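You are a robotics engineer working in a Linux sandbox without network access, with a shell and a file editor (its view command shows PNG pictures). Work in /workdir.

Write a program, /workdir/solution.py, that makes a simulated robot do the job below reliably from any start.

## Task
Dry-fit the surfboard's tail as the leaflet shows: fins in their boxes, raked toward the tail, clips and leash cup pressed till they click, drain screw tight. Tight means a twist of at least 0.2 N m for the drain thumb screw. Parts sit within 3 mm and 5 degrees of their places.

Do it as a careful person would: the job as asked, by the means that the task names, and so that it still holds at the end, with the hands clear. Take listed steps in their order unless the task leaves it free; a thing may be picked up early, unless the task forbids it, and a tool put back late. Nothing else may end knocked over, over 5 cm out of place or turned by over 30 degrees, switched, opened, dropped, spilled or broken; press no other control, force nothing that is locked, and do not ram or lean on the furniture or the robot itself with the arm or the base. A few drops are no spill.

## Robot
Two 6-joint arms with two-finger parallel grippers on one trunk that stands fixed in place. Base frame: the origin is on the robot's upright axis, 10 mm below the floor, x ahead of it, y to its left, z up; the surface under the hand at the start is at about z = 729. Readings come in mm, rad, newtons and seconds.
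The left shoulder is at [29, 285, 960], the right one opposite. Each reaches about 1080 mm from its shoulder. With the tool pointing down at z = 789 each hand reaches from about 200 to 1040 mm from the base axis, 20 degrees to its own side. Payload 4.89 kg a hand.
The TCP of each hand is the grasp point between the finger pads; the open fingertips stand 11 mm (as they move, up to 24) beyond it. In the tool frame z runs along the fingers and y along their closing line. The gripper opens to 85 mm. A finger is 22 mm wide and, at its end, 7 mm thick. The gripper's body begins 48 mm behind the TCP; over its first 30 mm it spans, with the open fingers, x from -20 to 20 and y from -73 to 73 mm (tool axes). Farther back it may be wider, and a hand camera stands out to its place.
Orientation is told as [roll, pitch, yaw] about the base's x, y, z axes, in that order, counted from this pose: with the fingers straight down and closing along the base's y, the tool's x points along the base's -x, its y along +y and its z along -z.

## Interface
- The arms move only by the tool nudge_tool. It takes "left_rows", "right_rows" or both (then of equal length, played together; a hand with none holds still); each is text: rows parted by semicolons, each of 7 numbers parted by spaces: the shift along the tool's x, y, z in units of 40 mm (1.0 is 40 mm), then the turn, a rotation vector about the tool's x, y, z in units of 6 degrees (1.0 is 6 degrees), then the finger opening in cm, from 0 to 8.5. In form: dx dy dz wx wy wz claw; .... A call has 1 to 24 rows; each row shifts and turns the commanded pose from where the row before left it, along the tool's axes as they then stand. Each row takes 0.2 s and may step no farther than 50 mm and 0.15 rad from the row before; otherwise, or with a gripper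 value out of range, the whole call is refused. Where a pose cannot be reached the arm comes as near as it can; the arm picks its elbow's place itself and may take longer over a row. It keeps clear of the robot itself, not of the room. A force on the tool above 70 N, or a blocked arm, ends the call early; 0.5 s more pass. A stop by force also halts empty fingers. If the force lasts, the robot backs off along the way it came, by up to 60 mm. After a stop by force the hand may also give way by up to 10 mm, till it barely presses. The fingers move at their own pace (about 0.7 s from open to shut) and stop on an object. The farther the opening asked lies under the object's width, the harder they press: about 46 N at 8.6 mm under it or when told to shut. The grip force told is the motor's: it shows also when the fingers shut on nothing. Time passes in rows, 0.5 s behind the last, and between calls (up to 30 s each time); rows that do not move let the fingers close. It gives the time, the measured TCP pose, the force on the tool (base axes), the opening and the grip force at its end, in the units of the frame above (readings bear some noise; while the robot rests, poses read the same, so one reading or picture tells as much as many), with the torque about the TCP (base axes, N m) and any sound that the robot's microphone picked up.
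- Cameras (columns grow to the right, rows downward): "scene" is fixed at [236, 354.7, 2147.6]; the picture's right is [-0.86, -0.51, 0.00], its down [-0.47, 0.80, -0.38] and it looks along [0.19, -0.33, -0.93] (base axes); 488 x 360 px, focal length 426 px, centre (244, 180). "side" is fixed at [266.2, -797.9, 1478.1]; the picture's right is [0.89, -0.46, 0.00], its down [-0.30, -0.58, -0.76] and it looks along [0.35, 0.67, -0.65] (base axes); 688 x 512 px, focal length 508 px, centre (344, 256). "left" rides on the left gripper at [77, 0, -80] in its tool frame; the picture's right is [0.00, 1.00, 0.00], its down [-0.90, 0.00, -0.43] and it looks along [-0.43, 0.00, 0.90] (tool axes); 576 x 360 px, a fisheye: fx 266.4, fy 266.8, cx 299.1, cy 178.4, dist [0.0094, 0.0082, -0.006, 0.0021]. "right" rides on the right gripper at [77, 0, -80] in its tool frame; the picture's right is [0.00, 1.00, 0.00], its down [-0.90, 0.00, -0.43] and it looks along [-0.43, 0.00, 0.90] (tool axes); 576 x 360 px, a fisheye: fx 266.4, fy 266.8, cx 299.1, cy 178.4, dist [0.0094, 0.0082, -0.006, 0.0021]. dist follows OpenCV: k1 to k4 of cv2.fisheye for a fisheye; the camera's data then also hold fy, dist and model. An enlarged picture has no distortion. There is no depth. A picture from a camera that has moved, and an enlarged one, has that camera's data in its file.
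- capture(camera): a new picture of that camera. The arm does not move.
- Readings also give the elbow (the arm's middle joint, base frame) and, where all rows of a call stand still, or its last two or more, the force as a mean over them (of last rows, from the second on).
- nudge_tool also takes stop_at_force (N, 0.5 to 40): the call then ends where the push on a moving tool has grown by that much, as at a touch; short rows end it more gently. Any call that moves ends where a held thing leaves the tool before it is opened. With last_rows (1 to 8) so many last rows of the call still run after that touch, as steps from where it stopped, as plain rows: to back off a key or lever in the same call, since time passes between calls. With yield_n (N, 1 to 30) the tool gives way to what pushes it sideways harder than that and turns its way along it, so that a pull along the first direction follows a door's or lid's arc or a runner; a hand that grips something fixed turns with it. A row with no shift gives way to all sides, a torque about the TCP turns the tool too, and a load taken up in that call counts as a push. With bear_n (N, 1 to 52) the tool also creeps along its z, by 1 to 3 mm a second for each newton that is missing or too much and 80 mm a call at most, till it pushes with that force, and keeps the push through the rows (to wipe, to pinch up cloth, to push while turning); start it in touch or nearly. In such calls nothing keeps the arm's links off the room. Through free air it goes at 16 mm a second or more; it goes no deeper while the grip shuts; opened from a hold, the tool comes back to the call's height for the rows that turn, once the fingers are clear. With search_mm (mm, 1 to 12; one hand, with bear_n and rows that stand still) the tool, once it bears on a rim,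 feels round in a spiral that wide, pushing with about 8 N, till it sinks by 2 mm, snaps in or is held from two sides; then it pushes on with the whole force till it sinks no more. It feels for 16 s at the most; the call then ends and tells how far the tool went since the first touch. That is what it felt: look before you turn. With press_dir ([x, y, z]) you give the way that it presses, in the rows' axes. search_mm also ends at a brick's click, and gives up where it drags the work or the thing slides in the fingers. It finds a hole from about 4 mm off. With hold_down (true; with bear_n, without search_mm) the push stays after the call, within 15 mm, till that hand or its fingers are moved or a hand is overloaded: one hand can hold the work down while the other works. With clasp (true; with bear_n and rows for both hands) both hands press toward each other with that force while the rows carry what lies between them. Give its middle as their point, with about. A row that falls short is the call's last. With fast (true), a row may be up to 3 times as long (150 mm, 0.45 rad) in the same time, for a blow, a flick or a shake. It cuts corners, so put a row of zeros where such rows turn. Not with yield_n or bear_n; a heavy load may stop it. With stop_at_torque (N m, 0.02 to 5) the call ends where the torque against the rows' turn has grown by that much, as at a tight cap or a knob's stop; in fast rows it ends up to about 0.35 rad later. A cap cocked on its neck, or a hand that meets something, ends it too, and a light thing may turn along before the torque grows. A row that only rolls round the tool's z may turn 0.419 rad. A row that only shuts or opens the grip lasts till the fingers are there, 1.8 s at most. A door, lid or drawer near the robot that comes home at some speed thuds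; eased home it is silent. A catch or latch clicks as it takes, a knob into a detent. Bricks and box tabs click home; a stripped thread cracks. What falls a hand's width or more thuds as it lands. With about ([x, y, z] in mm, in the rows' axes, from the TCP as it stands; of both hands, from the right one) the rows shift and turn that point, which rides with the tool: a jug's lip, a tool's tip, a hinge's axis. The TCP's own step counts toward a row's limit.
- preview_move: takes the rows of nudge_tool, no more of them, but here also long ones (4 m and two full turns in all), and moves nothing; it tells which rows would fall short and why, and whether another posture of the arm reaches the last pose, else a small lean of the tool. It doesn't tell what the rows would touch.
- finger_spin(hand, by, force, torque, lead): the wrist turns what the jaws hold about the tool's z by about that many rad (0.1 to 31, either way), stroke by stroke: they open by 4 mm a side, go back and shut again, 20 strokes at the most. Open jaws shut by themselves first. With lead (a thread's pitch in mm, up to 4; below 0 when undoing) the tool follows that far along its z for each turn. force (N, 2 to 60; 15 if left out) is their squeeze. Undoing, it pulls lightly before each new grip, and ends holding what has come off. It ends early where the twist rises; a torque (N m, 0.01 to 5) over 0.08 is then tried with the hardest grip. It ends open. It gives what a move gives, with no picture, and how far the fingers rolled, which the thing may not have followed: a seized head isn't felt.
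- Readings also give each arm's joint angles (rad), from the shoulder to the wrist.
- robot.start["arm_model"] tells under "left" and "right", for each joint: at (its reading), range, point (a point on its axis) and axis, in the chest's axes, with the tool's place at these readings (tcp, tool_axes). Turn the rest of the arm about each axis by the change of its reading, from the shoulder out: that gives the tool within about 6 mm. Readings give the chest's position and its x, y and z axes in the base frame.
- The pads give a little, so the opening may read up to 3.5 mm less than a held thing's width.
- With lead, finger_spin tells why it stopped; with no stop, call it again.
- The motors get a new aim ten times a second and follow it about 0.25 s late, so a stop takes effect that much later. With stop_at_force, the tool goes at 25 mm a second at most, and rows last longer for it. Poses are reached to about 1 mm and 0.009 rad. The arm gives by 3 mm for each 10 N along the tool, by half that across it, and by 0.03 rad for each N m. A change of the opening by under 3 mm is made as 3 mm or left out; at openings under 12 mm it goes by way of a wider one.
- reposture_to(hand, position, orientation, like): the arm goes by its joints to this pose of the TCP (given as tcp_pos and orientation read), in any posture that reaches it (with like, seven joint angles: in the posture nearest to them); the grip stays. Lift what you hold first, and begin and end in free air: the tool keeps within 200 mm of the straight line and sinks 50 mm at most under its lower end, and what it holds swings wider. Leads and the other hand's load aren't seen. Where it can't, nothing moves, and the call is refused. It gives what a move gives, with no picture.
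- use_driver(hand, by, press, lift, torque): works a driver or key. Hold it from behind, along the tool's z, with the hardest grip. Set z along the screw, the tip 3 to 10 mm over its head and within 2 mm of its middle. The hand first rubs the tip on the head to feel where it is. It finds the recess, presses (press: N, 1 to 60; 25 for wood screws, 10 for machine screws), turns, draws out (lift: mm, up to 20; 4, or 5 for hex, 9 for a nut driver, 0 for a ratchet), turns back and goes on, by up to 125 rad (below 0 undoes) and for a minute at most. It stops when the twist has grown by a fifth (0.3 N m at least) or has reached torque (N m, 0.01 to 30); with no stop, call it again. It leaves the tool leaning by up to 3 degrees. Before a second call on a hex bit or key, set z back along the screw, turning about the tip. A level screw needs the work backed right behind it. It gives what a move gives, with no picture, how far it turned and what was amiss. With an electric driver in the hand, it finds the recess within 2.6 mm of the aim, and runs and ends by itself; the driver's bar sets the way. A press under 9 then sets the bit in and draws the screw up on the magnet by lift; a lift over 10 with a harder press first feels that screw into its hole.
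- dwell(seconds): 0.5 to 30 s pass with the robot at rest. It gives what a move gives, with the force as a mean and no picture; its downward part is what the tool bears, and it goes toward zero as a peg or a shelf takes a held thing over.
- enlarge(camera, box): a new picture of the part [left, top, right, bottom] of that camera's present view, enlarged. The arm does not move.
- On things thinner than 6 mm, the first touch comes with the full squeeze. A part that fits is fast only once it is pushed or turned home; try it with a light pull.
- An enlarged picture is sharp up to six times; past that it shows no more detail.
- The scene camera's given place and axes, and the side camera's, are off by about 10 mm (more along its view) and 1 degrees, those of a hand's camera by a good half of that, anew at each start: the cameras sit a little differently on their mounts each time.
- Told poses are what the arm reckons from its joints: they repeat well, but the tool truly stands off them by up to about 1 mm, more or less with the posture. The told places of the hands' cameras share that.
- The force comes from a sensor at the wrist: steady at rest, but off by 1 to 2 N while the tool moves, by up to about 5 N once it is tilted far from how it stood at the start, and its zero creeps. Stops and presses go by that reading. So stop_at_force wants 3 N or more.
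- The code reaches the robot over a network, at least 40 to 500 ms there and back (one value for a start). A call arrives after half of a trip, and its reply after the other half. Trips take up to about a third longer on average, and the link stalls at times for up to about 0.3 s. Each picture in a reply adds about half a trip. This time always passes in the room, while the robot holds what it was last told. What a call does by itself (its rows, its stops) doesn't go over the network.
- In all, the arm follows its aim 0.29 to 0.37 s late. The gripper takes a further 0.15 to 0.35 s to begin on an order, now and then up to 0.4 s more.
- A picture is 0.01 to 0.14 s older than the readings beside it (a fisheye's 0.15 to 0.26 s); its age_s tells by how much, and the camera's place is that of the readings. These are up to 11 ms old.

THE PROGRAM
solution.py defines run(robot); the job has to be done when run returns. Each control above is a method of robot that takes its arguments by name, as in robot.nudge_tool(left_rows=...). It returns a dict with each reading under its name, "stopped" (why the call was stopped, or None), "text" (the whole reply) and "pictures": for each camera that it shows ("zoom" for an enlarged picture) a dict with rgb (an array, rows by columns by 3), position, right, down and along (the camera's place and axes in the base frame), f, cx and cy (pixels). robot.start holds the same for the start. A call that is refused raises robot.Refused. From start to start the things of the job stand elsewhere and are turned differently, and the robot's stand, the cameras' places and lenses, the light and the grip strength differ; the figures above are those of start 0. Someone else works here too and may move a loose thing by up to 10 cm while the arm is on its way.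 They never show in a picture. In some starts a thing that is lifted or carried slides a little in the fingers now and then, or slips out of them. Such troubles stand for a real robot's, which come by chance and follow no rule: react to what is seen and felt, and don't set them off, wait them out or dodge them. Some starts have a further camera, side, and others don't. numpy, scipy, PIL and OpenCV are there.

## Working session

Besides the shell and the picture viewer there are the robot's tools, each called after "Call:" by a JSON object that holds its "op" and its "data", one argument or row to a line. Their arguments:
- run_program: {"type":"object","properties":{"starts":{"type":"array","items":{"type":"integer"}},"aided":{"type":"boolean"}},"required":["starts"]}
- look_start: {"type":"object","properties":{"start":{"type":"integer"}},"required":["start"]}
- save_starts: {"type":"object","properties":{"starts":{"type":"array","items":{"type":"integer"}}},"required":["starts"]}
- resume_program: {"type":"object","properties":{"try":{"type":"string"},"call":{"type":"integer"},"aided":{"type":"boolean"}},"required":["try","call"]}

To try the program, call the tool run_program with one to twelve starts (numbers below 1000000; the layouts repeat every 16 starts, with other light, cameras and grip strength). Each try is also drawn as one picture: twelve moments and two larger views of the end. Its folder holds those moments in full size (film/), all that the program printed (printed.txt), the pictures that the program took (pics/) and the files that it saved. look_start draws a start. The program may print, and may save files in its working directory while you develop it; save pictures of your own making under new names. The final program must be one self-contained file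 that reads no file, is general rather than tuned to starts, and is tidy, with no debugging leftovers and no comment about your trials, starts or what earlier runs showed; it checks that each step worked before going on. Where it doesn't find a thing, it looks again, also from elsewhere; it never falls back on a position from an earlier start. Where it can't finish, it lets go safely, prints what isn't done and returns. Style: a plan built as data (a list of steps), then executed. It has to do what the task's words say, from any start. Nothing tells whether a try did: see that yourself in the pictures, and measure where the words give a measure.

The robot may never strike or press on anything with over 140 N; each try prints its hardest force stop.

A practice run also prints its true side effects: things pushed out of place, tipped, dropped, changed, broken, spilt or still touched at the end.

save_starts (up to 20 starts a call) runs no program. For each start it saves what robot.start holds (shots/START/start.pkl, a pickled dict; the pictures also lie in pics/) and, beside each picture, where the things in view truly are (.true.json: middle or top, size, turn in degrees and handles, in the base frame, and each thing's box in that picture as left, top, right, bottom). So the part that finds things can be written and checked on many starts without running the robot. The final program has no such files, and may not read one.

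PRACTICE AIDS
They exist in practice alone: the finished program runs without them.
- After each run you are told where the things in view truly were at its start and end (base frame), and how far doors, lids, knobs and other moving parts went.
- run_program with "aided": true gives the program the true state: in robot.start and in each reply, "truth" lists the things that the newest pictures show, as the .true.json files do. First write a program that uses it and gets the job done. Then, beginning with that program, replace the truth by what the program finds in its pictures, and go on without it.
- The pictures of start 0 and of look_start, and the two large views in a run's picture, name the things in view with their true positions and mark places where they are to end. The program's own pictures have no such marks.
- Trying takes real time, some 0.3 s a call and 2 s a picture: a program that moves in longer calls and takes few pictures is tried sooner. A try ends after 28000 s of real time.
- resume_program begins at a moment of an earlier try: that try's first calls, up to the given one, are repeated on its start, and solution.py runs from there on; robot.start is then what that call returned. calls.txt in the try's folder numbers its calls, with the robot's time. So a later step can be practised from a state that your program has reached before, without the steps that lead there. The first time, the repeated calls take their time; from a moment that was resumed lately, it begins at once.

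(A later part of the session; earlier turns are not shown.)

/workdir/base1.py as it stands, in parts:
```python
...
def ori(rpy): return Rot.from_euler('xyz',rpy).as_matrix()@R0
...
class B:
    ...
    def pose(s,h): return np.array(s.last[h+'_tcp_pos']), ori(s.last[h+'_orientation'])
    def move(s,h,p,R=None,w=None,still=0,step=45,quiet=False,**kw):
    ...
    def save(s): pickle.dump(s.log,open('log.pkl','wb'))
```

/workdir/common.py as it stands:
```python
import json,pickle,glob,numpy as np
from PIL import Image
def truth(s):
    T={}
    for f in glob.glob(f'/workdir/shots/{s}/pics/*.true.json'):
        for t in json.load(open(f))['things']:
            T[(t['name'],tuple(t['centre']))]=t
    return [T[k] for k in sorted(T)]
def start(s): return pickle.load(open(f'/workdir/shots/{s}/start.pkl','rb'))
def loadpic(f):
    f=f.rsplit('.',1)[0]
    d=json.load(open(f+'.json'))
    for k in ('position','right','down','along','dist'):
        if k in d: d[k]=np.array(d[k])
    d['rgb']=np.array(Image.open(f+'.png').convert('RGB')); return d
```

View /workdir/v/a.png

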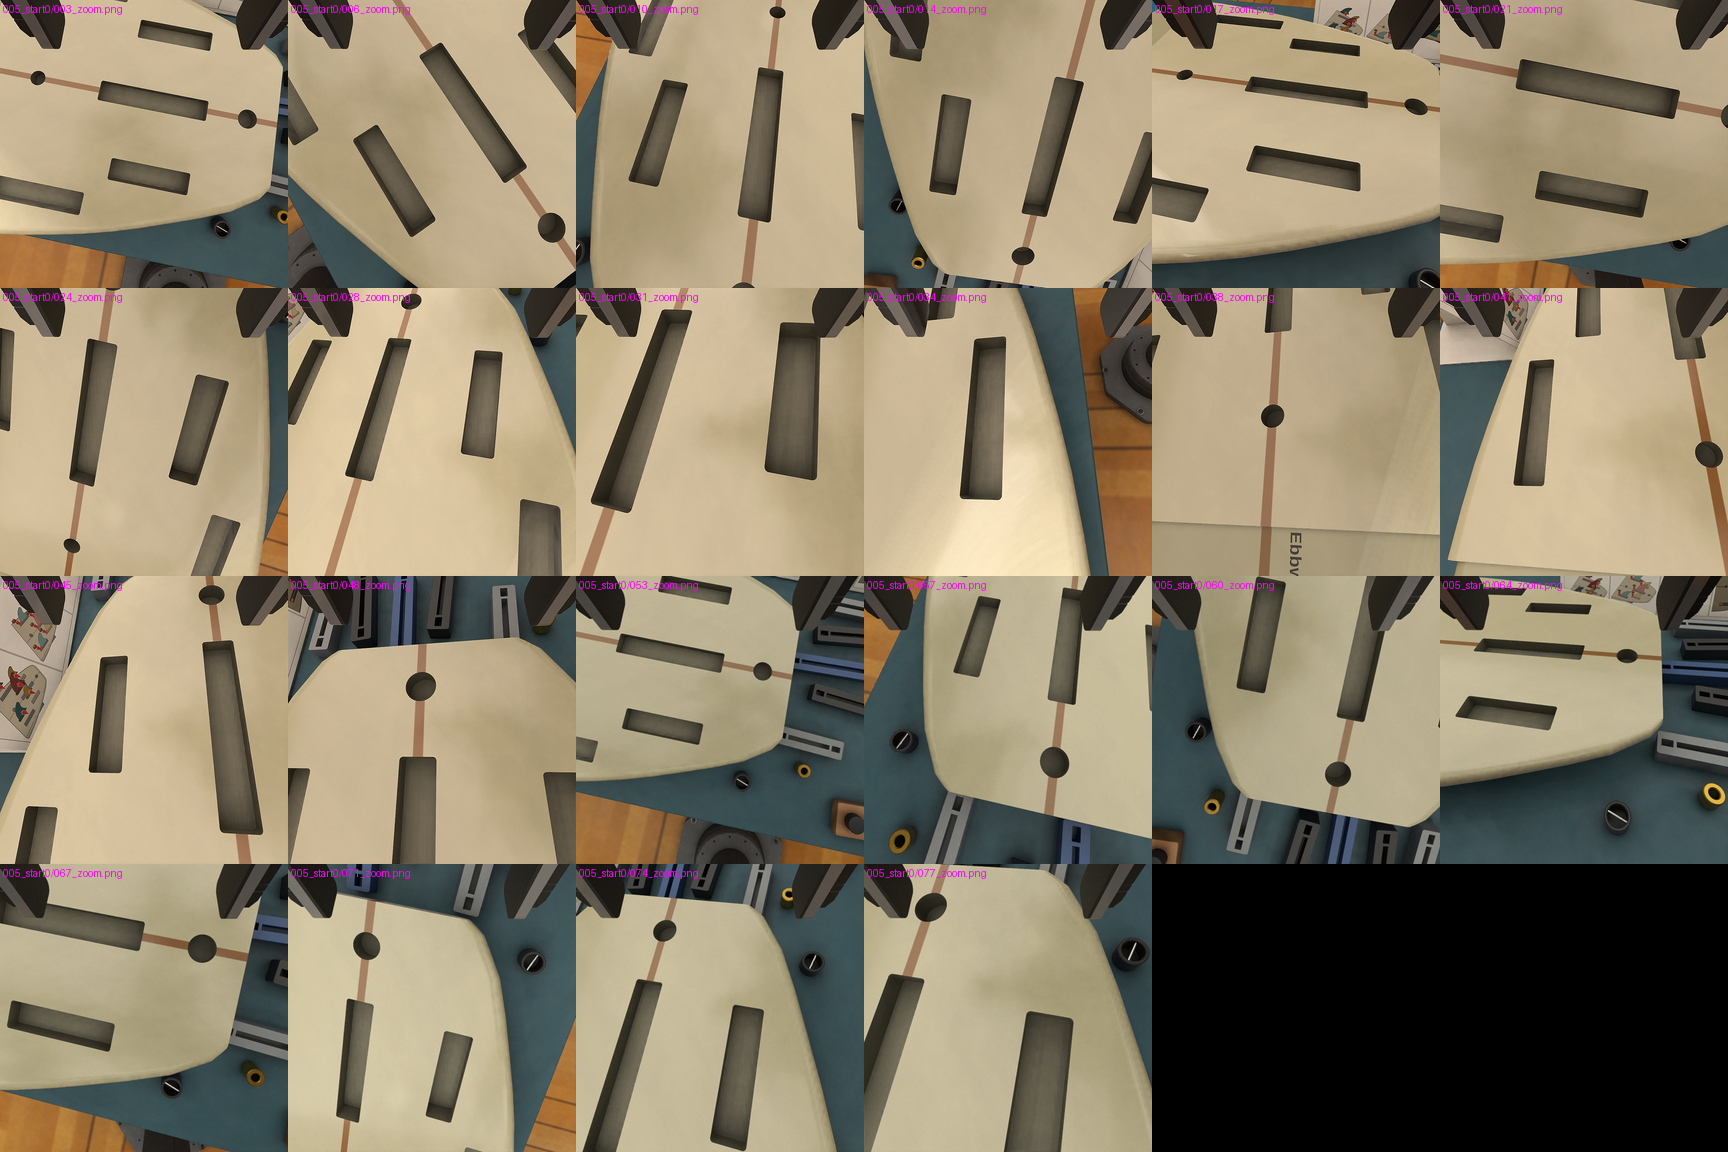

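```bash
cd /workdir; python3 - <<'EOF'
import pickle,numpy as np
L=pickle.load(open('runs/005_start0/log.pkl','rb'))
base=set(L[0][3])
print(base)
for i,(h,tag,p,l) in enumerate(L):
    if i%2==0: print(i//2,h,l[h+'_joint angles'],{k:l[k] for k in l if k not in base})
print(L[30][3]['text'])
EOF
cat > vis0.py <<'EOF'
import numpy as np, cv2
from scipy.spatial.transform import Rotation as Rot
def project(pic,P,cal=None):
    A=np.stack([pic['right'],pic['down'],pic['along']],1)
    q=(np.asarray(P,float)-pic['position'])@A
    f=pic['f'];cx=pic['cx'];cy=pic['cy']
    if cal is not None:
        q=(q-cal[:3])@Rot.from_rotvec(cal[3:6]).as_matrix()
        if len(cal)>6: f=f*(1+cal[6])
    x,y,z=q[...,0],q[...,1],q[...,2]
    if pic.get('model')!='fisheye':
        z=np.maximum(z,1e-3)
        return np.stack([cx+f*x/z,cy+f*y/z],-1)-0.5
    r=np.hypot(x,y)+1e-9; t=np.arctan2(r,z); k=pic['dist']; td=t*(1+k[0]*t**2+k[1]*t**4+k[2]*t**6+k[3]*t**8)
    return np.stack([cx+f*td*x/r,cy+pic['fy']*td*y/r],-1)-0.5
def ortho(pic,z,x0,x1,y0,y1,res=1,cal=None):
    X,Y=np.meshgrid(np.arange(x1,x0,-res),np.arange(y1,y0,-res),indexing='ij')
    uv=project(pic,np.stack([X,Y,np.full(X.shape,z)],-1),cal).astype(np.float32)
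    return cv2.remap(pic['rgb'],uv[...,0],uv[...,1],cv2.INTER_LINEAR)
EOF
python3 - <<'EOF'
import pickle,numpy as np,cv2
from vis0 import *
from PIL import Image
L=pickle.load(open('runs/005_start0/log.pkl','rb'))
Z=[p for h,t,p,l in L[1::2] if h=='left']
for z in range(770,810,4):
    O=np.array([ortho(p,z,560,760,0,200,2)[...,1] for p in Z[:8]]).astype(float); O[O==0]=np.nan
    print(z,np.nanmean(np.nanstd(O,0)))
O=np.array([ortho(p,788,450,1000,-150,450) for p in Z]).astype(float); O[O==0]=np.nan
M=np.nan_to_num(np.nanmedian(O,0)).astype(np.uint8)
Image.fromarray(M).save('v/a.png')
n,lab,st,ce=cv2.connectedComponentsWithStats((M[...,0]<140).astype(np.uint8))
for i in range(1,n):
    if 200<st[i,4]<8000:
        r,c=np.nonzero(lab==i); print(cv2.minAreaRect(np.stack([1000-r,450-c],1).astype(np.float32)))
EOF
```

```text
{'right_joint angles', 'right_tcp_pos', 'left_mean force', 'left_wrist_torque', 'right_contact_force', 'chest axes', 't', 'left_elbow', 'stopped', 'right_width', 'left_tcp_pos', 'left_grasp_force', 'right_elbow', 'left_orientation', 'right_grasp_force', 'left_contact_force', 'right_orientation', 'left_width', 'left_joint angles', "left joints allow a turn about the tool's z of", 'chest position', 'right_mean force', 'text', 'right_wrist_torque'}
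0 left [0.206, 0.799, 0.0, 0.553, 1.059, 1.511, 0.197] {}
1 left [0.098, 0.595, 0.0, 1.183, 1.588, 1.337, 0.871] {}
2 left [0.262, 0.49, 0.0, 1.356, 1.847, 1.574, 1.833] {}
3 left [-0.199, 0.415, 0.0, 1.695, 1.943, 0.888, 1.309] {}
4 left [0.316, 0.187, 0.0, 1.852, 2.328, 1.663, 0.297] {}
5 left [0.183, 1.234, 0.0, 0.042, 0.766, 1.478, 0.155] {'left hand out of reach, approached as far as the arm can': 'row 7 (row 7: joint 3 at its end (1 is at the shoulder); short by 12.0 mm and 0.052 rad)'}
6 left [0.632, 0.808, 0.0, 1.035, 1.499, 2.217, -0.752] {}
7 left [0.257, 0.321, 0.0, 1.698, 2.194, 1.62, -1.314] {}
8 left [0.29, 0.459, 0.0, 1.716, 2.349, 1.627, -1.283] {}
9 left [-0.01, 0.086, 0.0, 2.166, 2.433, 1.569, -1.751] {}
10 left [-0.024, 0.391, 0.0, 1.674, 2.246, 1.566, -1.765] {}
11 left [0.061, 0.682, 0.0, 1.143, 2.007, 1.581, -1.681] {}
12 left [0.29, 0.668, 0.0, 1.199, 2.042, 1.623, -1.456] {}
13 left [0.476, 0.595, 0.0, 1.374, 2.131, 1.655, -1.271] {}
14 right [0.419, 1.073, 0.0, 0.042, 0.86, 1.454, 0.405] {'right hand out of reach, approached as far as the arm can': 'row 10 (row 10: joint 3 at its end (1 is at the shoulder); short by 23.0 mm and 0.017 rad)', "right joints allow a turn about the tool's z of": [2.618, -3.316]}
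15 right [0.471, 0.588, 0.0, 1.218, 1.826, 1.581, -1.098] {"right joints allow a turn about the tool's z of": [4.014, -1.92]}
16 right [0.703, 1.213, 0.0, 0.122, 0.998, 1.965, -0.792] {'right hand out of reach, approached as far as the arm can': 'row 5 (row 5: the arm is stretched; short by 17.0 mm and 0.087 rad)', "right joints allow a turn about the tool's z of": [3.84, -2.269]}
17 right [0.562, 0.318, 0.0, 1.726, 2.356, 1.672, 0.562] {"right joints allow a turn about the tool's z of": [2.443, -3.491]}
18 right [0.349, 1.241, 0.0, 0.033, 0.864, 1.344, 0.283] {'right hand out of reach, approached as far as the arm can': 'row 7 (row 7: joint 3 at its end (1 is at the shoulder); short by 27.0 mm and 0.122 rad)', "right joints allow a turn about the tool's z of": [2.618, -3.316]}
19 right [0.094, 0.374, 0.0, 1.927, 2.522, 0.906, 1.709] {"right joints allow a turn about the tool's z of": [1.222, -4.712]}
20 right [0.494, 0.492, 0.0, 1.45, 2.101, 1.562, 2.072] {"right joints allow a turn about the tool's z of": [0.873, -5.061]}
21 right [0.463, 0.567, 0.0, 1.55, 2.278, 1.557, 2.042] {"right joints allow a turn about the tool's z of": [0.873, -5.061]}
t: 49.5
left_tcp_pos: [497.7, 419.4, 1062.8]
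left_orientation: [-0.002, -0.183, -0.002]
left_contact_force: [0.6, 0.1, 1.0]
left_mean force: [0.59, -0.09, 0.81]
left_wrist_torque: [-0.03, 0.09, -0.01]
left_width: 85.1
left_grasp_force: 0.1
left_joint angles: [-0.347, -0.264, 0.0, 2.058, 1.967, 1.506, -0.344]
left_elbow: [-41.8, 376.0, 1370.1]
right_tcp_pos: [643.1, 25.1, 981.6]
right_orientation: [-0.021, 0.0, 1.569]
right_contact_force: [0.4, -0.2, 0.6]
right_mean force: [0.49, -0.05, 0.39]
right_wrist_torque: [0.04, 0.05, 0.0]
right_width: 85.1
right_grasp_force: 0.0
right_joint angles: [0.471, 0.588, 0.0, 1.218, 1.826, 1.581, -1.098]
right_elbow: [267.0, -306.1, 1313.1]
right joints allow a turn about the tool's z of: [4.014, -1.92]
chest position: [0.1, 0.2, 960.2]
chest axes: [[1.0, 0.0, 0.0], [0.0, 1.0, 0.0], [0.0, 0.0, 1.0]]
770 31.611064230127248
774 30.550821574331795
778 29.213690988829352
782 27.666630640933047
786 25.92730065174469
790 24.081045617681546
794 22.192392675120605
798 20.213596417550477
802 18.296754855684267
806 16.59705955828231
((976.0, 155.5), (131.0, 48.0), 90.0)
((962.0, 29.5), (113.0, 76.0), 90.0)
((856.7232666015625, 74.37124633789062), (141.06275939941406, 45.6425666809082), 83.9909896850586)
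((732.974365234375, 113.8075180053711), (190.22557067871094, 38.999507904052734), 78.82616424560547)
((701.2431640625, -45.9770622253418), (27.48961639404297, 31.320920944213867), 16.699243545532227)
((606.49755859375, 121.32196044921875), (134.09864807128906, 37.296180725097656), 77.90524291992188)
((574.4642944335938, 300.6578369140625), (140.25059509277344, 42.84668731689453), 78.47628021240234)
((464.5, 251.0), (27.0, 120.0), 0.0)<stdin>:10: RuntimeWarning: All-NaN slice encountered
```

```bash
cd /workdir; python3 -W ignore - <<'EOF'
import pickle,numpy as np,cv2
from vis0 import *
from PIL import Image
L=pickle.load(open('runs/005_start0/log.pkl','rb'))
Z=[p for h,t,p,l in L[1::2] if h=='left']
best=[]
for z in range(800,840,3):
    O=np.array([ortho(p,z,560,760,0,200,2)[...,1] for p in Z[:8]]).astype(float); O[O==0]=np.nan
    best.append((np.nanmean(np.nanstd(O,0)),z))
z=min(best)[1];print(z)
O=np.array([ortho(p,z,450,1000,-150,450) for p in Z]).astype(float); O[O==0]=np.nan
M=np.nan_to_num(np.nanmedian(O,0)).astype(np.uint8)
Image.fromarray(M).save('v/a.png')
n,lab,st,ce=cv2.connectedComponentsWithStats((M[...,0]<140).astype(np.uint8))
for i in range(1,n):
    if 200<st[i,4]<8000:
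        r,c=np.nonzero(lab==i); print(cv2.minAreaRect(np.stack([1000-r,450-c],1).astype(np.float32)))
EOF
```

```text
812
((920.479736328125, 68.87158203125), (49.870235443115234, 15.11219310760498), 54.462318420410156)
((837.3616333007812, 81.36022186279297), (123.11093139648438, 32.58417892456055), 78.9964599609375)
((763.5, 303.0), (24.0, 23.0), 90.0)
((727.4669799804688, 118.10469055175781), (174.94264221191406, 33.082096099853516), 78.88695526123047)
((696.6000366210938, -30.700008392333984), (29.06888198852539, 28.621667861938477), 26.56505012512207)
((610.8654174804688, 123.82691955566406), (123.55317687988281, 33.14362716674805), 78.69007110595703)
((584.7116088867188, 294.55767822265625), (144.14535522460938, 35.693138122558594), 78.69007110595703)
```

View /workdir/v/a.png

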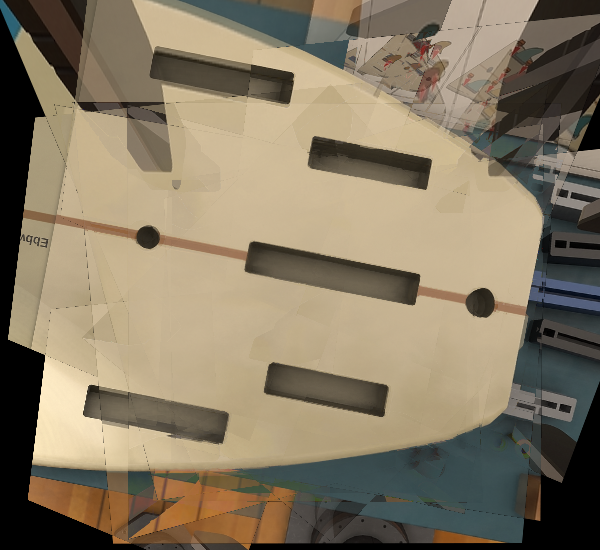

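```bash
cd /workdir; cat >> vis0.py <<'EOF'
from scipy.optimize import least_squares
from scipy.ndimage import map_coordinates, gaussian_filter1d
def rect(cx,cy,L,W,z=0,step=3,margin=3.5,yaw=0):
    P=[];N=[]
    for s in (1,-1):
        for t in np.linspace(-L/2+margin,L/2-margin,max(2,int((L-2*margin)/step)+1)): P.append((t,s*W/2,z));N.append((0,s,0))
        for t in np.linspace(-W/2+margin,W/2-margin,max(3,int((W-2*margin)/step*1.5)+1)): P.append((s*L/2,t,z));N.append((s,0,0))
    R=Rot.from_euler('z',yaw).as_matrix()
    return np.array(P)@R.T+[cx,cy,0],np.array(N,float)@R.T
def rectn(cx,cy,L,W,z,nl,nw,margin,yaw=0):
    a=np.linspace(-L/2+margin,L/2-margin,nl);b=np.linspace(-W/2+margin,W/2-margin,nw)
    P=np.concatenate([np.c_[a,0*a+W/2],np.c_[a,0*a-W/2],np.c_[0*b+L/2,b],np.c_[0*b-L/2,b]])
    N=np.repeat([[0,1,0],[0,-1,0],[1,0,0],[-1,0,0]],[nl,nl,nw,nw],0)
    c,s=np.cos(yaw),np.sin(yaw);R=np.array([[c,-s,0],[s,c,0],[0,0,1]])
    return np.c_[P,np.full(len(P),z)]@R.T+[cx,cy,0],N@R.T
def circ(cx,cy,D,z=0,n=32):
    a=np.arange(n)*2*np.pi/n; N=np.c_[np.cos(a),np.sin(a),0*a]
    return N*D/2+[cx,cy,z],N
def measure(pic,P,N,reach,cal=None,pol=1,minc=4,T=None):
    g=pic.setdefault('g',pic['rgb'].astype(np.float32).mean(2))
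    if T is None: T=np.cross([0,0,1.],N)
    u=project(pic,P,cal); t=project(pic,P+T*.5,cal)-u; t/=np.linalg.norm(t,axis=1)[:,None]+1e-9
    n=np.c_[t[:,1],-t[:,0]]; s=((project(pic,P+N*.5,cal)-u)*n).sum(1)*2; n*=np.sign(s)[:,None]
    d=np.arange(-reach-3,reach+3.01,.5)
    S=u[:,None,None]+d[None,:,None,None]*n[:,None,None]+np.array([-1.5,0,1.5])[None,None,:,None]*t[:,None,None]
    H,W=g.shape
    ok=(S[...,0].min((1,2))>1)&(S[...,0].max((1,2))<W-2)&(S[...,1].min((1,2))>1)&(S[...,1].max((1,2))<H-2)
    prof=map_coordinates(g,[S[...,1],S[...,0]],order=1).mean(2)
    G=gaussian_filter1d(prof,1.6,axis=1,order=1)*2
    pol=np.broadcast_to(pol,len(P))[:,None]
    G=np.where(pol==0,abs(G),G*pol)
    i=G[:,6:-6].argmax(1)+6; r=np.arange(len(P))
    a,b,c=G[r,i-1],G[r,i],G[r,i+1]
    ok&=(b>minc)&(b>=a)&(b>=c)
    off=d[i]+.25*(a-c)/np.minimum(a-2*b+c,-1e-6)
    return ok,u+off[:,None]*n,n,abs(s)
EOF
cat > ba0.py <<'EOF'
import pickle,sys
from vis0 import *
np.set_printoptions(precision=3,suppress=True,linewidth=160)
L=pickle.load(open('runs/005_start0/log.pkl','rb'))
def board(g):
    parts=[rectn(0,0,g[0],g[1],0,30,8,4)]
    for s in (1,-1):
        parts.append(rectn(g[2],s*g[3],g[4],g[5],0,24,8,4,s*g[14]))
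        parts.append(rectn(g[6],s*g[7],g[8],g[9],0,24,8,4,s*g[15]))
    parts+=[circ(g[10],0,g[11]),circ(g[12],0,g[13])]
    return np.concatenate([p[0] for p in parts]),np.concatenate([p[1] for p in parts]),np.concatenate([[i]*len(p[0]) for i,p in enumerate(parts)])
for which,nc in ((1,6),(1,7),(0,6),(0,7)):
  V=[(h,p) for h,t,p,l in L[which::2]]
  g=np.array([175,33,-15,115,123,33,146,174,144,33,188,24,-152,30,0,0.])
  x=np.r_[727.4,118.1,812,0,0,np.radians(78.9),g,np.zeros(2*nc)]
  def world(x):
    P,N,I=board(x[6:22]); R=Rot.from_euler('xyz',x[3:6]).as_matrix(); return P@R.T+x[:3],N@R.T
  def cal(x,h): return x[22:22+nc] if h=='left' else x[22+nc:]
  for reach in (14,8,4,3):
    P,N=world(x)
    M=[measure(p,P,N,reach if which else max(2,reach/2),cal(x,h),minc=10) for h,p in V]
    def res(x,split=False):
        P,N=world(x)
        r=[((project(p,P[m[0]],cal(x,h))-m[1][m[0]])*m[2][m[0]]).sum(1)/m[3][m[0]] for (h,p),m in zip(V,M)]
        return r if split else np.concatenate(r)
    x=least_squares(res,x,loss='soft_l1',f_scale=.2,x_scale='jac').x
  print('pose',x[:3],np.degrees(x[3:6]));print('geom',x[6:22]);print(cal(x,'left')*([1]*3+[1e3]*(nc-3)),cal(x,'right')*([1]*3+[1e3]*(nc-3)))
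  print(np.array([np.median(abs(r)) for r in res(x,True)]))
EOF
time python3 ba0.py
```

```text
pose [727.809 116.876 811.999] [ 0.033  0.066 78.967]
geom [ 173.46    32.093  -15.684  114.344  121.563   32.052  145.438  171.68   142.019   32.117  187.209   23.41  -150.686   29.568    0.002    0.   ]
[  4.144  -0.403   2.098  -7.415 -15.349  -3.75 ] [ -8.288   1.628   1.336   8.58    9.107 -13.242]
[0.06  0.081 0.247 0.17  0.114 0.165 0.099 0.354 0.35  0.126 0.097 0.302 0.232 0.517 0.316 0.727 0.663 0.301 0.226 0.584 0.36  0.231]
pose [727.812 116.874 811.949] [ 0.049  0.075 78.964]
geom [ 173.464   32.089  -15.673  114.332  121.567   32.037  145.455  171.651  142.073   32.103  187.152   23.416 -150.645   29.555    0.002   -0.   ]
[  4.155  -0.455   1.473  -7.553 -15.354  -3.73    2.506] [ -8.254   1.753   1.863   9.077   9.002 -13.232  -1.531]
[0.046 0.075 0.252 0.168 0.115 0.175 0.109 0.37  0.339 0.104 0.097 0.325 0.225 0.523 0.284 0.718 0.656 0.293 0.236 0.587 0.358 0.265]
pose [727.687 116.699 812.313] [-0.021  0.039 78.913]
geom [ 173.289   31.826  -15.633  114.299  121.199   31.811  145.678  171.691  142.23    31.821  187.491   22.779 -150.765   29.054    0.001    0.002]
[  4.102  -0.26    1.606  -7.969 -14.859  -2.366] [ -7.363   1.474   0.84    6.58    6.438 -11.718]
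[0.112 0.243 0.23  0.249 0.213 0.696 0.189 0.209 0.353 0.188 0.133 0.168 0.286 0.401 0.334 0.677 0.739 0.37  0.684 0.882 0.451 0.289]
pose [727.697 116.701 812.302] [-0.019  0.031 78.919]
geom [ 173.265   31.828  -15.626  114.301  121.179   31.807  145.649  171.674  142.188   31.818  187.438   22.785 -150.788   29.065    0.001    0.002]
[  4.135  -0.303   1.744  -8.112 -14.964  -2.438  -0.434] [ -7.371   1.598   0.545   6.979   6.423 -11.58    1.044]
[0.109 0.237 0.24  0.27  0.208 0.7   0.189 0.211 0.348 0.166 0.131 0.17  0.291 0.416 0.324 0.63  0.735 0.375 0.636 0.865 0.444 0.287]
real	0m7.469s
user	0m12.844s
sys	0m0.108s
```

```bash
cd /workdir; cat > ba1.py <<'EOF'
exec(open('ba0.py').read().replace("((1,6),(1,7),(0,6),(0,7))","((1,6),)"))
from common import start
s=1.0405
g=np.array([166*s+.85,30*s+.85,-15*s,110*s,116*s+.85,30*s+.85,140*s,165*s,136*s+.85,30*s+.85,180*s,23.45,-145*s,29.6,0,0])
x[6:22]=g; x[3:5]=0
P,N=world(x)
M=[]
for h,p in V:
    c=cal(x,h).copy()
    for reach in (5,3,2):
        m=measure(p,P,N,reach,c,minc=10)
        f=lambda c:((project(p,P[m[0]],c)-m[1][m[0]])*m[2][m[0]]).sum(1)/m[3][m[0]]
        c=least_squares(f,c,loss='cauchy',f_scale=.1,x_scale='jac').x
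    ok=m[0].copy(); ok[ok]=abs(f(c))<.25; M.append((ok,*m[1:]))
    print(h,m[0].sum(),'%.3f'%np.median(abs(f(c))),(c-cal(x,h))*[1,1,1,1e3,1e3,1e3])
am=start(0)['arm_model']
def fk(h,q):
    a=am[h];R=np.eye(3);t=np.zeros(3);J=[]
    for i in range(7):
        if i==2: continue
        ax=np.array(a['axis'][i]);ax/=np.linalg.norm(ax);pt=np.array(a['point'][i])+[0,0,960]
        J.append((R@ax,R@pt+t))
        Ri=Rot.from_rotvec(ax*(q[i]-a['at'][i])).as_matrix(); t=R@(pt-Ri@pt)+t; R=R@Ri
    return J
Js=[fk(h,l[h+'_joint angles']) for h,t,p,l in L[1::2]]
for mode in ('none','offsets','full'):
  def res2(y,split=False):
    x2=x.copy();x2[[0,1,2,5]]=y[:4];P,N=world(x2);r=[]
    for (h,p),m,J in zip(V,M,Js):
        o=y[4:46] if h=='left' else y[46:]
        Q=P[m[0]];D=0*Q
        for k,(ax,pt) in enumerate(J):
            if mode!='none': D+=np.cross(ax,Q-pt)*o[6+k]*1e-3
            if mode=='full' and k<5:
                l=J[k+1][1]-pt; D+=l/np.linalg.norm(l)*o[12+k]
        r.append(((project(p,Q-D,o[:6])-m[1][m[0]])*m[2][m[0]]).sum(1)/m[3][m[0]])
    return r if split else np.concatenate(r+[y[10:46]*.3,y[52:]*.3])
  y=np.r_[x[[0,1,2,5]],cal(x,'left'),np.zeros(36),cal(x,'right'),np.zeros(36)]
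  y=least_squares(res2,y,x_scale='jac').x
  print(mode,y[:4],'\n',y[4:21],'\n',y[46:63]);print(np.array([np.median(abs(r)) for r in res2(y,True)]))
EOF
time python3 ba1.py
```

```text
pose [727.809 116.876 811.999] [ 0.033  0.066 78.967]
geom [ 173.46    32.093  -15.684  114.344  121.563   32.052  145.438  171.68   142.019   32.117  187.209   23.41  -150.686   29.568    0.002    0.   ]
[  4.144  -0.403   2.098  -7.415 -15.349  -3.75 ] [ -8.288   1.628   1.336   8.58    9.107 -13.242]
[0.06  0.081 0.247 0.17  0.114 0.165 0.099 0.354 0.35  0.126 0.097 0.302 0.232 0.517 0.316 0.727 0.663 0.301 0.226 0.584 0.36  0.231]
left 317 0.032 [-0.539 -0.316 -0.123 -0.826  1.407 -0.002]
left 225 0.043 [-0.573 -0.312 -0.31  -0.558  1.714 -0.071]
left 237 0.045 [-1.     0.077 -0.194  0.6    2.624  0.598]
left 231 0.041 [-0.333  0.16  -0.268 -0.184  0.452  0.268]
left 348 0.038 [-0.792 -0.138  0.044 -0.608  2.552  0.447]
left 184 0.047 [-0.222 -0.545 -0.151 -2.401  0.175  0.093]
left 239 0.042 [-0.407 -0.175 -0.189 -1.567  0.929  0.096]
left 245 0.039 [-0.752 -0.321 -0.149 -0.765  3.945  0.818]
left 144 0.037 [-0.426 -0.275 -0.15  -0.797  3.901  0.487]
left 88 0.017 [-0.374 -0.854  0.288 -4.727  1.854  0.125]
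left 91 0.025 [-0.898 -0.067 -0.688  0.28   2.974  0.389]
left 166 0.032 [-0.474 -0.782 -0.476 -0.937  0.975 -0.186]
left 194 0.044 [-0.743 -0.788 -0.597 -1.287  4.1    0.676]
left 101 0.037 [-0.065 -0.058 -0.466  0.335  2.77   0.608]
right 243 0.052 [ 1.903 -0.587 -1.462  0.13  -5.894  3.048]
right 183 0.021 [ 1.314  1.112 -0.848  0.816 -1.649  4.84 ]
right 147 0.012 [ 2.12   1.463 -1.649  0.581 -5.535  3.186]
right 275 0.087 [ 1.118 -0.023 -1.54   0.929 -4.034  4.905]
right 152 0.013 [ 2.067 -0.132 -0.887  0.737 -6.158  3.755]
right 175 0.021 [ 0.712 -0.448 -0.475 -1.776 -6.916  4.886]
right 158 0.014 [-0.099 -0.376 -1.003 -1.519 -3.274  3.956]
right 107 0.009 [-0.026 -0.39  -1.141 -1.204 -2.442  4.647]
none [727.912 116.858 812.131   1.379] 
 [ 4.273 -0.528  1.663 -0.008 -0.015 -0.004 -0.    -0.    -0.    -0.     0.    -0.     0.    -0.     0.     0.     0.   ] 
 [-7.754  1.591  0.875  0.008  0.007 -0.013  0.     0.     0.     0.     0.     0.     0.     0.     0.     0.     0.   ]
[0.078 0.154 0.355 0.301 0.184 0.216 0.127 0.361 0.353 0.229 0.212 0.353 0.393 0.603 0.385 0.58  0.528 0.263 0.209 0.511 0.35  0.258]
offsets [727.83  116.204 812.795   1.375] 
 [ 3.946 -0.367  1.527 -0.007 -0.015 -0.001  0.437  0.169 -1.251 -0.385 -0.586  0.158 -0.     0.    -0.     0.     0.   ] 
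 [-6.995  2.258  0.009  0.009  0.003 -0.004  1.736 -0.949 -0.047 -2.311  1.483 -0.179  0.     0.     0.     0.     0.   ]
[0.052 0.156 0.11  0.082 0.067 0.148 0.131 0.082 0.149 0.104 0.12  0.08  0.062 0.084 0.106 0.062 0.046 0.102 0.121 0.037 0.057 0.083]
full [727.856 117.321 812.764   1.376] 
 [ 3.879 -0.022  0.602 -0.008 -0.014 -0.001 -0.966 -1.188  0.37  -0.277 -0.657 -0.008 -0.154 -0.605 -0.383 -0.156  1.169] 
 [-7.022  2.179 -0.099  0.008  0.003 -0.004  2.9   -1.226  0.185 -2.976  1.444 -0.046  0.065  0.579  0.231  0.065  0.708]
[0.062 0.125 0.096 0.075 0.059 0.103 0.102 0.058 0.098 0.061 0.088 0.059 0.058 0.069 0.095 0.032 0.05  0.1   0.107 0.035 0.06  0.048]
real	0m7.689s
user	0m10.522s
sys	0m0.072s
```

```bash
cd /workdir; cat base1.py > solution.py; cat >> solution.py <<'EOF'
def run(robot):
    b=B(robot); h='left'
    R=ori([0,0,-1.76]); p=np.array([727.,117,870])
    b.move(h,p+[0,0,60],R); b.move(h,p)
    def path(pts,tag,**kw):
        c,R=b.cmd[h]; rows=[]
        for q in pts:
            rows.append(' '.join('%.6f'%v for v in [*(R.T@(q-c)/40),0,0,0,8.5])); c=q
        b.last=robot.nudge_tool(left_rows='; '.join(rows),**kw); b.cmd[h]=(c,R)
        q,Q=b.pose(h); print(tag,b.last['t'],c-p,'err',q-c,Rot.from_matrix(Q@R.T).as_rotvec()*1000)
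    for k in range(6): path([p-[0,0,2*k+2]],'down')
    for k in range(6): path([p-[0,0,10-2*k]],'up')
    for k in list(range(1,9))+list(range(7,-1,-1)): path([p+[.4*k,0,0]],'x')
    for k in list(range(1,9))+list(range(7,-1,-1)): path([p+[0,.4*k,0]],'y')
    for d in ([0,0],[.2,0],[.4,0],[.4,.2],[.4,.4],[0,0]):
        t=p+[*d,0]; path([t+[0,4,20],t+[0,4,20],t+[0,0,10],t+[0,0,5],t],'appr')
    for d in ([0,0],[.2,0],[.4,0],[.4,.2],[.4,.4],[0,0]):
        t=p+[*d,0]; path([t+[0,0,5],t+[0,0,5],t],'short')
    for d in ([0,0],[.2,0],[.4,0],[.4,.2],[.4,.4],[0,0]):
        t=p+[*d,0]; path([t+np.array([np.cos(k*1.3),np.sin(k*1.3),0])*2.5*(1-k/20) for k in range(21)],'spiral')
    for k in range(4): path([p-[0,0,5*k+5]],'downF',stop_at_force=5)
    print(b.last['text'])
    b.move(h,[680,200,850],w=0,still=3)
    b.move(h,[680,200,820],step=2,stop_at_force=4); print(b.last['text'])
    b.cmd[h]=b.pose(h)
    b.move(h,b.cmd[h][0],still=2)
    b.move(h,b.cmd[h][0],still=6,bear_n=20); print(b.last['text'])
    b.move(h,b.cmd[h][0],still=2)
    b.move(h,b.cmd[h][0]+[0,0,30],still=2)
EOF
```

```text
(no output)
```

Call:
{"op": "run_program", "data": {
  "starts": [0]
}}

```text
start 0: the program ran to its end; ended at 116 s after 74 calls; force stops 0; side effects: none; picture: runs/006_start0/film.png
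truly, at the start (base frame, mm): long fin box middle [717.0, -176.0, 742.0], turned -99.0 degrees; keel fin middle [767.0, -476.0, 829.0], turned 71.0 degrees; short fin box middle [582.0, -120.0, 742.0], turned -104.0 degrees; small side fin middle [563.0, -405.0, 799.0], turned 71.0 degrees; short fin box middle [836.0, -208.0, 742.0], turned -103.0 degrees; small side fin middle [614.0, -423.0, 799.0], turned 71.0 degrees; medium fin box middle [777.0, -218.0, 742.0], turned -95.0 degrees; large side fin middle [665.0, -442.0, 809.0], turned 71.0 degrees; medium fin box middle [652.0, -201.0, 742.0], turned -106.0 degrees; large side fin middle [716.0, -460.0, 809.0], turned 71.0 degrees; drain collar middle [534.0, -110.0, 742.0], turned -125.0 degrees; lock clip middle [412.0, -450.0, 752.0], turned -99.0 degrees; lock clip middle [421.0, -399.0, 752.0], turned -99.0 degrees; lock clip middle [429.0, -347.0, 752.0], turned -99.0 degrees; lock clip middle [437.0, -296.0, 752.0], turned -99.0 degrees; lock clip middle [445.0, -244.0, 752.0], turned -99.0 degrees
truly, at the end (base frame, mm): long fin box middle [717.0, -176.0, 742.0], turned -99.0 degrees; keel fin middle [767.0, -476.0, 829.0], turned 71.0 degrees; short fin box middle [582.0, -120.0, 742.0], turned -104.0 degrees; small side fin middle [563.0, -405.0, 799.0], turned 71.0 degrees; short fin box middle [836.0, -208.0, 742.0], turned -103.0 degrees; small side fin middle [614.0, -423.0, 799.0], turned 71.0 degrees; medium fin box middle [777.0, -218.0, 742.0], turned -95.0 degrees; large side fin middle [665.0, -442.0, 809.0], turned 71.0 degrees; medium fin box middle [652.0, -201.0, 742.0], turned -106.0 degrees; large side fin middle [716.0, -460.0, 809.0], turned 71.0 degrees; drain collar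 middle [534.0, -110.0, 742.0], turned -125.0 degrees; lock clip middle [412.0, -450.0, 752.0], turned -99.0 degrees; lock clip middle [421.0, -399.0, 752.0], turned -99.0 degrees; lock clip middle [429.0, -347.0, 752.0], turned -99.0 degrees; lock clip middle [437.0, -296.0, 752.0], turned -99.0 degrees; lock clip middle [445.0, -244.0, 752.0], turned -99.0 degrees
 left [680. 200. 850.] err [-0.8 -0.1  0.4] [-2.71 -3.55  1.  ] None [0.6, 0.0, 0.2] 0.0
109.3 left [680. 200. 820.] err [ 0.2  0.1 16.1] [-2.34 -1.59  1.  ] stopped in row 10 (left hand): the force on the tool changed by as much as was asked; the commanded pose now lies on the row's line, as far along as the tool got [0.4, -0.4, 1.0] 0.0
t: 109.3
left_tcp_pos: [680.2, 200.1, 836.1]
left_orientation: [0.002, -0.002, -1.759]
left_contact_force: [0.4, -0.4, 1.0]
left_wrist_torque: [0.05, 0.02, 0.02]
left_width: 0.0
left_grasp_force: 32.8
left_joint angles: [0.134, 0.578, 0.0, 1.646, 2.225, 1.569, -1.625]
left_elbow: [289.0, 382.0, 1315.9]
right_tcp_pos: [554.1, -348.3, 1017.0]
right_orientation: [0.002, 0.0, 0.0]
right_contact_force: [0.1, -0.3, -0.3]
right_wrist_torque: [0.05, 0.01, -0.02]
right_width: 85.1
right_grasp_force: 0.1
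right_joint angles: [-0.129, 0.023, 0.0, 1.874, 1.897, 1.569, -0.127]
right_elbow: [70.0, -414.0, 1384.9]
left joints allow a turn about the tool's z of: [1.396, -4.538]
chest position: [0.1, 0.2, 960.2]
chest axes: [[1.0, 0.0, 0.0], [0.0, 1.0, 0.0], [0.0, 0.0, 1.0]]
stopped in row 10 (left hand): the force on the tool changed by as much as was asked; the commanded pose now lies on the row's line, as far along as the tool got
110.8 left [680.2 200.1 836.1] err [0. 0. 0.] [0. 0. 0.] None [0.5, -0.1, 0.6] 0.0
113.0 left [680.2 200.1 836.1] err [ 0.   0.  -0.1] [ 1.59 -2.34  0.  ] None [-4.6, 0.9, 20.0] 0.0
t: 113.0
left_tcp_pos: [680.2, 200.1, 836.0]
left_orientation: [0.004, 0.0, -1.759]
left_contact_force: [-4.6, 0.9, 20.0]
left_mean force: [-4.1, 0.87, 17.59]
left_wrist_torque: [0.13, 0.23, 0.02]
left_width: 0.0
left_grasp_force: 32.5
left_joint angles: [0.134, 0.579, 0.0, 1.646, 2.227, 1.571, -1.625]
left_elbow: [290.0, 381.9, 1315.9]
right_tcp_pos: [553.6, -348.5, 1017.2]
right_orientation: [0.002, -0.002, 0.0]
right_contact_force: [0.2, -0.2, -0.1]
right_mean force: [0.11, -0.26, -0.17]
right_wrist_torque: [0.04, 0.03, 0.0]
right_width: 85.1
right_grasp_force: 0.1
right_joint angles: [-0.129, 0.023, 0.0, 1.874, 1.897, 1.569, -0.127]
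right_elbow: [70.0, -414.0, 1384.9]
left joints allow a turn about the tool's z of: [1.396, -4.538]
chest position: [-0.4, 0.1, 960.2]
chest axes: [[1.0, 0.0, 0.0006], [0.0, 1.0, 0.0001], [-0.0006, -0.0001, 1.0]]
114.4 left [680.2 200.1 836.1] err [ 0.   0.  -0.1] [ 1.59 -2.34  0.  ] None [-4.8, 1.2, 20.1] 0.0
115.8 left [680.2 200.1 866.1] err [ 0.   0.3 -9. ] [0. 0. 0.] None [0.6, -0.2, -0.4] 0.0
```

```bash
cd /workdir; grep -v -E "^(right_|chest|left_elbow|left_joint|left joints)" $(ls -d runs/* | tail -1)/printed.txt
```

```text
3.4 left [727. 117. 930.] err [ 0.  -0.7  0.4] [-1.59  2.34 -1.  ] None [0.5, -0.5, 0.8] 85.1
4.6 left [727. 117. 870.] err [ 0.  -0.6  0. ] [-2.57  2.53  1.  ] None [0.6, -0.4, 0.8] 85.1
down 5.7 [ 0.  0. -2.] err [ 0.  -0.5 -0.1] [-2.95  0.56  1.  ]
down 6.7 [ 0.  0. -4.] err [ 0.  -0.6 -0.1] [-2.95  0.56  1.  ]
down 7.8 [ 0.  0. -6.] err [ 0.  -0.7  0. ] [-2.95  0.56  1.  ]
down 8.8 [ 0.  0. -8.] err [ 0.  -0.5 -0.1] [-2.95  0.56  1.  ]
down 9.8 [  0.   0. -10.] err [ 0.  -0.7  0.1] [-2.95  0.56  1.  ]
down 10.9 [  0.   0. -12.] err [ 0.  -0.6  0.1] [-2.95  0.56  1.  ]
up 11.9 [  0.   0. -10.] err [-0.1 -0.7  0. ] [-2.95  0.56  1.  ]
up 13.0 [ 0.  0. -8.] err [-0.2 -0.7  0.2] [-2.95  0.56  1.  ]
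up 14.1 [ 0.  0. -6.] err [-0.1 -0.6  0. ] [-2.95  0.56  1.  ]
up 15.1 [ 0.  0. -4.] err [-0.2 -0.7  0.1] [-2.95  0.56  1.  ]
up 16.2 [ 0.  0. -2.] err [ 0.  -0.5  0.3] [-2.95  0.56  1.  ]
up 17.2 [0. 0. 0.] err [ 0.1 -0.7  0.3] [-2.95  0.56  1.  ]
x 18.2 [0.4 0.  0. ] err [ 0.3 -0.2  0.1] [-2.95  0.56  1.  ]
x 19.3 [0.8 0.  0. ] err [ 0.  -0.2  0.2] [-2.95  0.56  1.  ]
x 20.3 [1.2 0.  0. ] err [ 0.1 -1.1  0.3] [-2.95  0.56  1.  ]
x 21.3 [1.6 0.  0. ] err [ 0.5 -0.5  0.2] [-2.95  0.56  1.  ]
x 22.4 [2. 0. 0.] err [ 0.1 -0.5  0.1] [-2.95  0.56  1.  ]
x 23.4 [2.4 0.  0. ] err [-0.3 -0.5  0.1] [-2.95  0.56  1.  ]
x 24.4 [2.8 0.  0. ] err [0.4 0.  0.1] [-2.95  0.56  1.  ]
x 25.5 [3.2 0.  0. ] err [ 0.1 -0.9  0.3] [-2.95  0.56  1.  ]
x 26.5 [2.8 0.  0. ] err [ 0.4 -0.8  0.3] [-2.95  0.56  1.  ]
x 27.5 [2.4 0.  0. ] err [ 0.  -0.5  0.1] [-2.95  0.56  1.  ]
x 28.6 [2. 0. 0.] err [ 0.5 -0.6  0. ] [-2.95  0.56  1.  ]
x 29.6 [1.6 0.  0. ] err [ 0.9 -0.6  0. ] [-2.95  0.56  1.  ]
x 30.6 [1.2 0.  0. ] err [ 0.3 -1.1  0. ] [-2.95  0.56  1.  ]
x 31.6 [0.8 0.  0. ] err [ 0.1 -0.1  0. ] [-2.95  0.56  1.  ]
x 32.7 [0.4 0.  0. ] err [-0.1 -0.7  0. ] [-2.95  0.56  1.  ]
x 33.7 [0. 0. 0.] err [ 0.3 -0.7  0. ] [-2.95  0.56  1.  ]
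y 34.7 [0.  0.4 0. ] err [ 0.3 -1.1  0. ] [-2.95  0.56  1.  ]
y 36.0 [0.  0.8 0. ] err [-0.2 -0.7  0. ] [-2.95  0.56  1.  ]
y 37.0 [0.  1.2 0. ] err [-0.2 -1.1 -0.1] [-2.95  0.56  1.  ]
y 38.0 [0.  1.6 0. ] err [ 0.1 -0.3  0.1] [-2.95  0.56  1.  ]
y 39.1 [0. 2. 0.] err [ 0.2 -0.8 -0.2] [-2.95  0.56  1.  ]
y 40.1 [0.  2.4 0. ] err [-0.5 -0.6  0. ] [-2.95  0.56  1.  ]
y 41.1 [0.  2.8 0. ] err [ 0.2 -0.4 -0.2] [-2.95  0.56  1.  ]
y 42.2 [0.  3.2 0. ] err [ 0.1 -1.   0. ] [-2.95  0.56  1.  ]
y 43.2 [0.  2.8 0. ] err [ 0.1 -0.6 -0.1] [-2.95  0.56  1.  ]
y 44.2 [0.  2.4 0. ] err [ 0.1 -0.2 -0.1] [-2.95  0.56  1.  ]
y 45.3 [0. 2. 0.] err [ 0.7 -0.7  0. ] [-2.95  0.56  1.  ]
y 46.3 [0.  1.6 0. ] err [ 0.8 -0.4  0. ] [-2.95  0.56  1.  ]
y 47.4 [0.  1.2 0. ] err [-0.2 -0.6 -0.1] [-2.95  0.56  1.  ]
y 48.4 [0.  0.8 0. ] err [ 0.3 -1.   0. ] [-2.95  0.56  1.  ]
y 49.4 [0.  0.4 0. ] err [ 0.3 -0.5  0.1] [-2.95  0.56  1.  ]
y 50.5 [0. 0. 0.] err [ 0.3 -0.2  0.1] [-2.95  0.56  1.  ]
appr 52.3 [0. 0. 0.] err [ 0.1 -0.6 -0.3] [-2.95  0.56  1.  ]
appr 54.1 [0.2 0.  0. ] err [ 0.3 -0.5 -0.1] [-2.95  0.56  1.  ]
appr 56.0 [0.4 0.  0. ] err [ 0.1 -0.2 -0.1] [-2.95  0.56  1.  ]
appr 57.9 [0.4 0.2 0. ] err [ 0.3 -0.8 -0.1] [-2.95  0.56  1.  ]
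appr 59.7 [0.4 0.4 0. ] err [ 0.1 -0.4  0. ] [-2.95  0.56  1.  ]
appr 61.5 [0. 0. 0.] err [ 0.3 -0.4 -0.1] [-2.95  0.56  1.  ]
short 63.0 [0. 0. 0.] err [ 0.3 -0.4 -0.1] [-2.95  0.56  1.  ]
short 64.4 [0.2 0.  0. ] err [ 0.1 -0.4 -0.2] [-2.95  0.56  1.  ]
short 65.8 [0.4 0.  0. ] err [ 0.  -0.4 -0.3] [-2.95  0.56  1.  ]
short 67.3 [0.4 0.2 0. ] err [ 0.1 -0.6  0.3] [-2.95  0.56  1.  ]
short 68.7 [0.4 0.4 0. ] err [ 0.1 -0.8  0.2] [-2.95  0.56  1.  ]
short 70.1 [0. 0. 0.] err [ 0.5 -0.4 -0.1] [-2.95  0.56  1.  ]
spiral 75.2 [0. 0. 0.] err [ 0.4 -0.3 -0.1] [-2.95  0.56  1.  ]
spiral 80.3 [0.2 0.  0. ] err [ 0.6 -0.9 -0.1] [-2.95  0.56  1.  ]
spiral 85.3 [0.4 0.  0. ] err [-0.5 -0.2 -0.1] [-2.95  0.56  1.  ]
spiral 90.4 [0.4 0.2 0. ] err [-0.2 -0.3  0. ] [-2.95  0.56  1.  ]
spiral 95.4 [0.4 0.4 0. ] err [ 0.2 -0.1  0. ] [-2.95  0.56  1.  ]
spiral 100.5 [0. 0. 0.] err [-0.3  0.4 -0.1] [-2.95  0.56  1.  ]
downF 101.5 [ 0.  0. -5.] err [-0.3  0.4 -0.2] [-2.95  0.56  1.  ]
downF 102.5 [  0.   0. -10.] err [-0.4  0.2 -0.1] [-2.95  0.56  1.  ]
downF 103.6 [  0.   0. -15.] err [-0.1  0.3  0.1] [-2.95  0.56  1.  ]
downF 104.6 [  0.   0. -20.] err [-0.2  0.3 -0.2] [-2.95  0.56  1.  ]
t: 104.6
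left_tcp_pos: [726.8, 117.3, 849.8]
left_orientation: [0.0, -0.003, -1.759]
left_contact_force: [1.2, -0.4, 0.7]
left_wrist_torque: [0.06, 0.17, -0.01]
left_width: 85.1
left_grasp_force: 0.1
106.6 left [680. 200. 850.] err [-0.8 -0.1  0.4] [-2.71 -3.55  1.  ] None [0.6, 0.0, 0.2] 0.0
109.3 left [680. 200. 820.] err [ 0.2  0.1 16.1] [-2.34 -1.59  1.  ] stopped in row 10 (left hand): the force on the tool changed by as much as was asked; the commanded pose now lies on the row's line, as far along as the tool got [0.4, -0.4, 1.0] 0.0
t: 109.3
left_tcp_pos: [680.2, 200.1, 836.1]
left_orientation: [0.002, -0.002, -1.759]
left_contact_force: [0.4, -0.4, 1.0]
left_wrist_torque: [0.05, 0.02, 0.02]
left_width: 0.0
left_grasp_force: 32.8
stopped in row 10 (left hand): the force on the tool changed by as much as was asked; the commanded pose now lies on the row's line, as far along as the tool got
110.8 left [680.2 200.1 836.1] err [0. 0. 0.] [0. 0. 0.] None [0.5, -0.1, 0.6] 0.0
113.0 left [680.2 200.1 836.1] err [ 0.   0.  -0.1] [ 1.59 -2.34  0.  ] None [-4.6, 0.9, 20.0] 0.0
t: 113.0
left_tcp_pos: [680.2, 200.1, 836.0]
left_orientation: [0.004, 0.0, -1.759]
left_contact_force: [-4.6, 0.9, 20.0]
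left_mean force: [-4.1, 0.87, 17.59]
left_wrist_torque: [0.13, 0.23, 0.02]
left_width: 0.0
left_grasp_force: 32.5
114.4 left [680.2 200.1 836.1] err [ 0.   0.  -0.1] [ 1.59 -2.34  0.  ] None [-4.8, 1.2, 20.1] 0.0
115.8 left [680.2 200.1 866.1] err [ 0.   0.3 -9. ] [0. 0. 0.] None [0.6, -0.2, -0.4] 0.0
```

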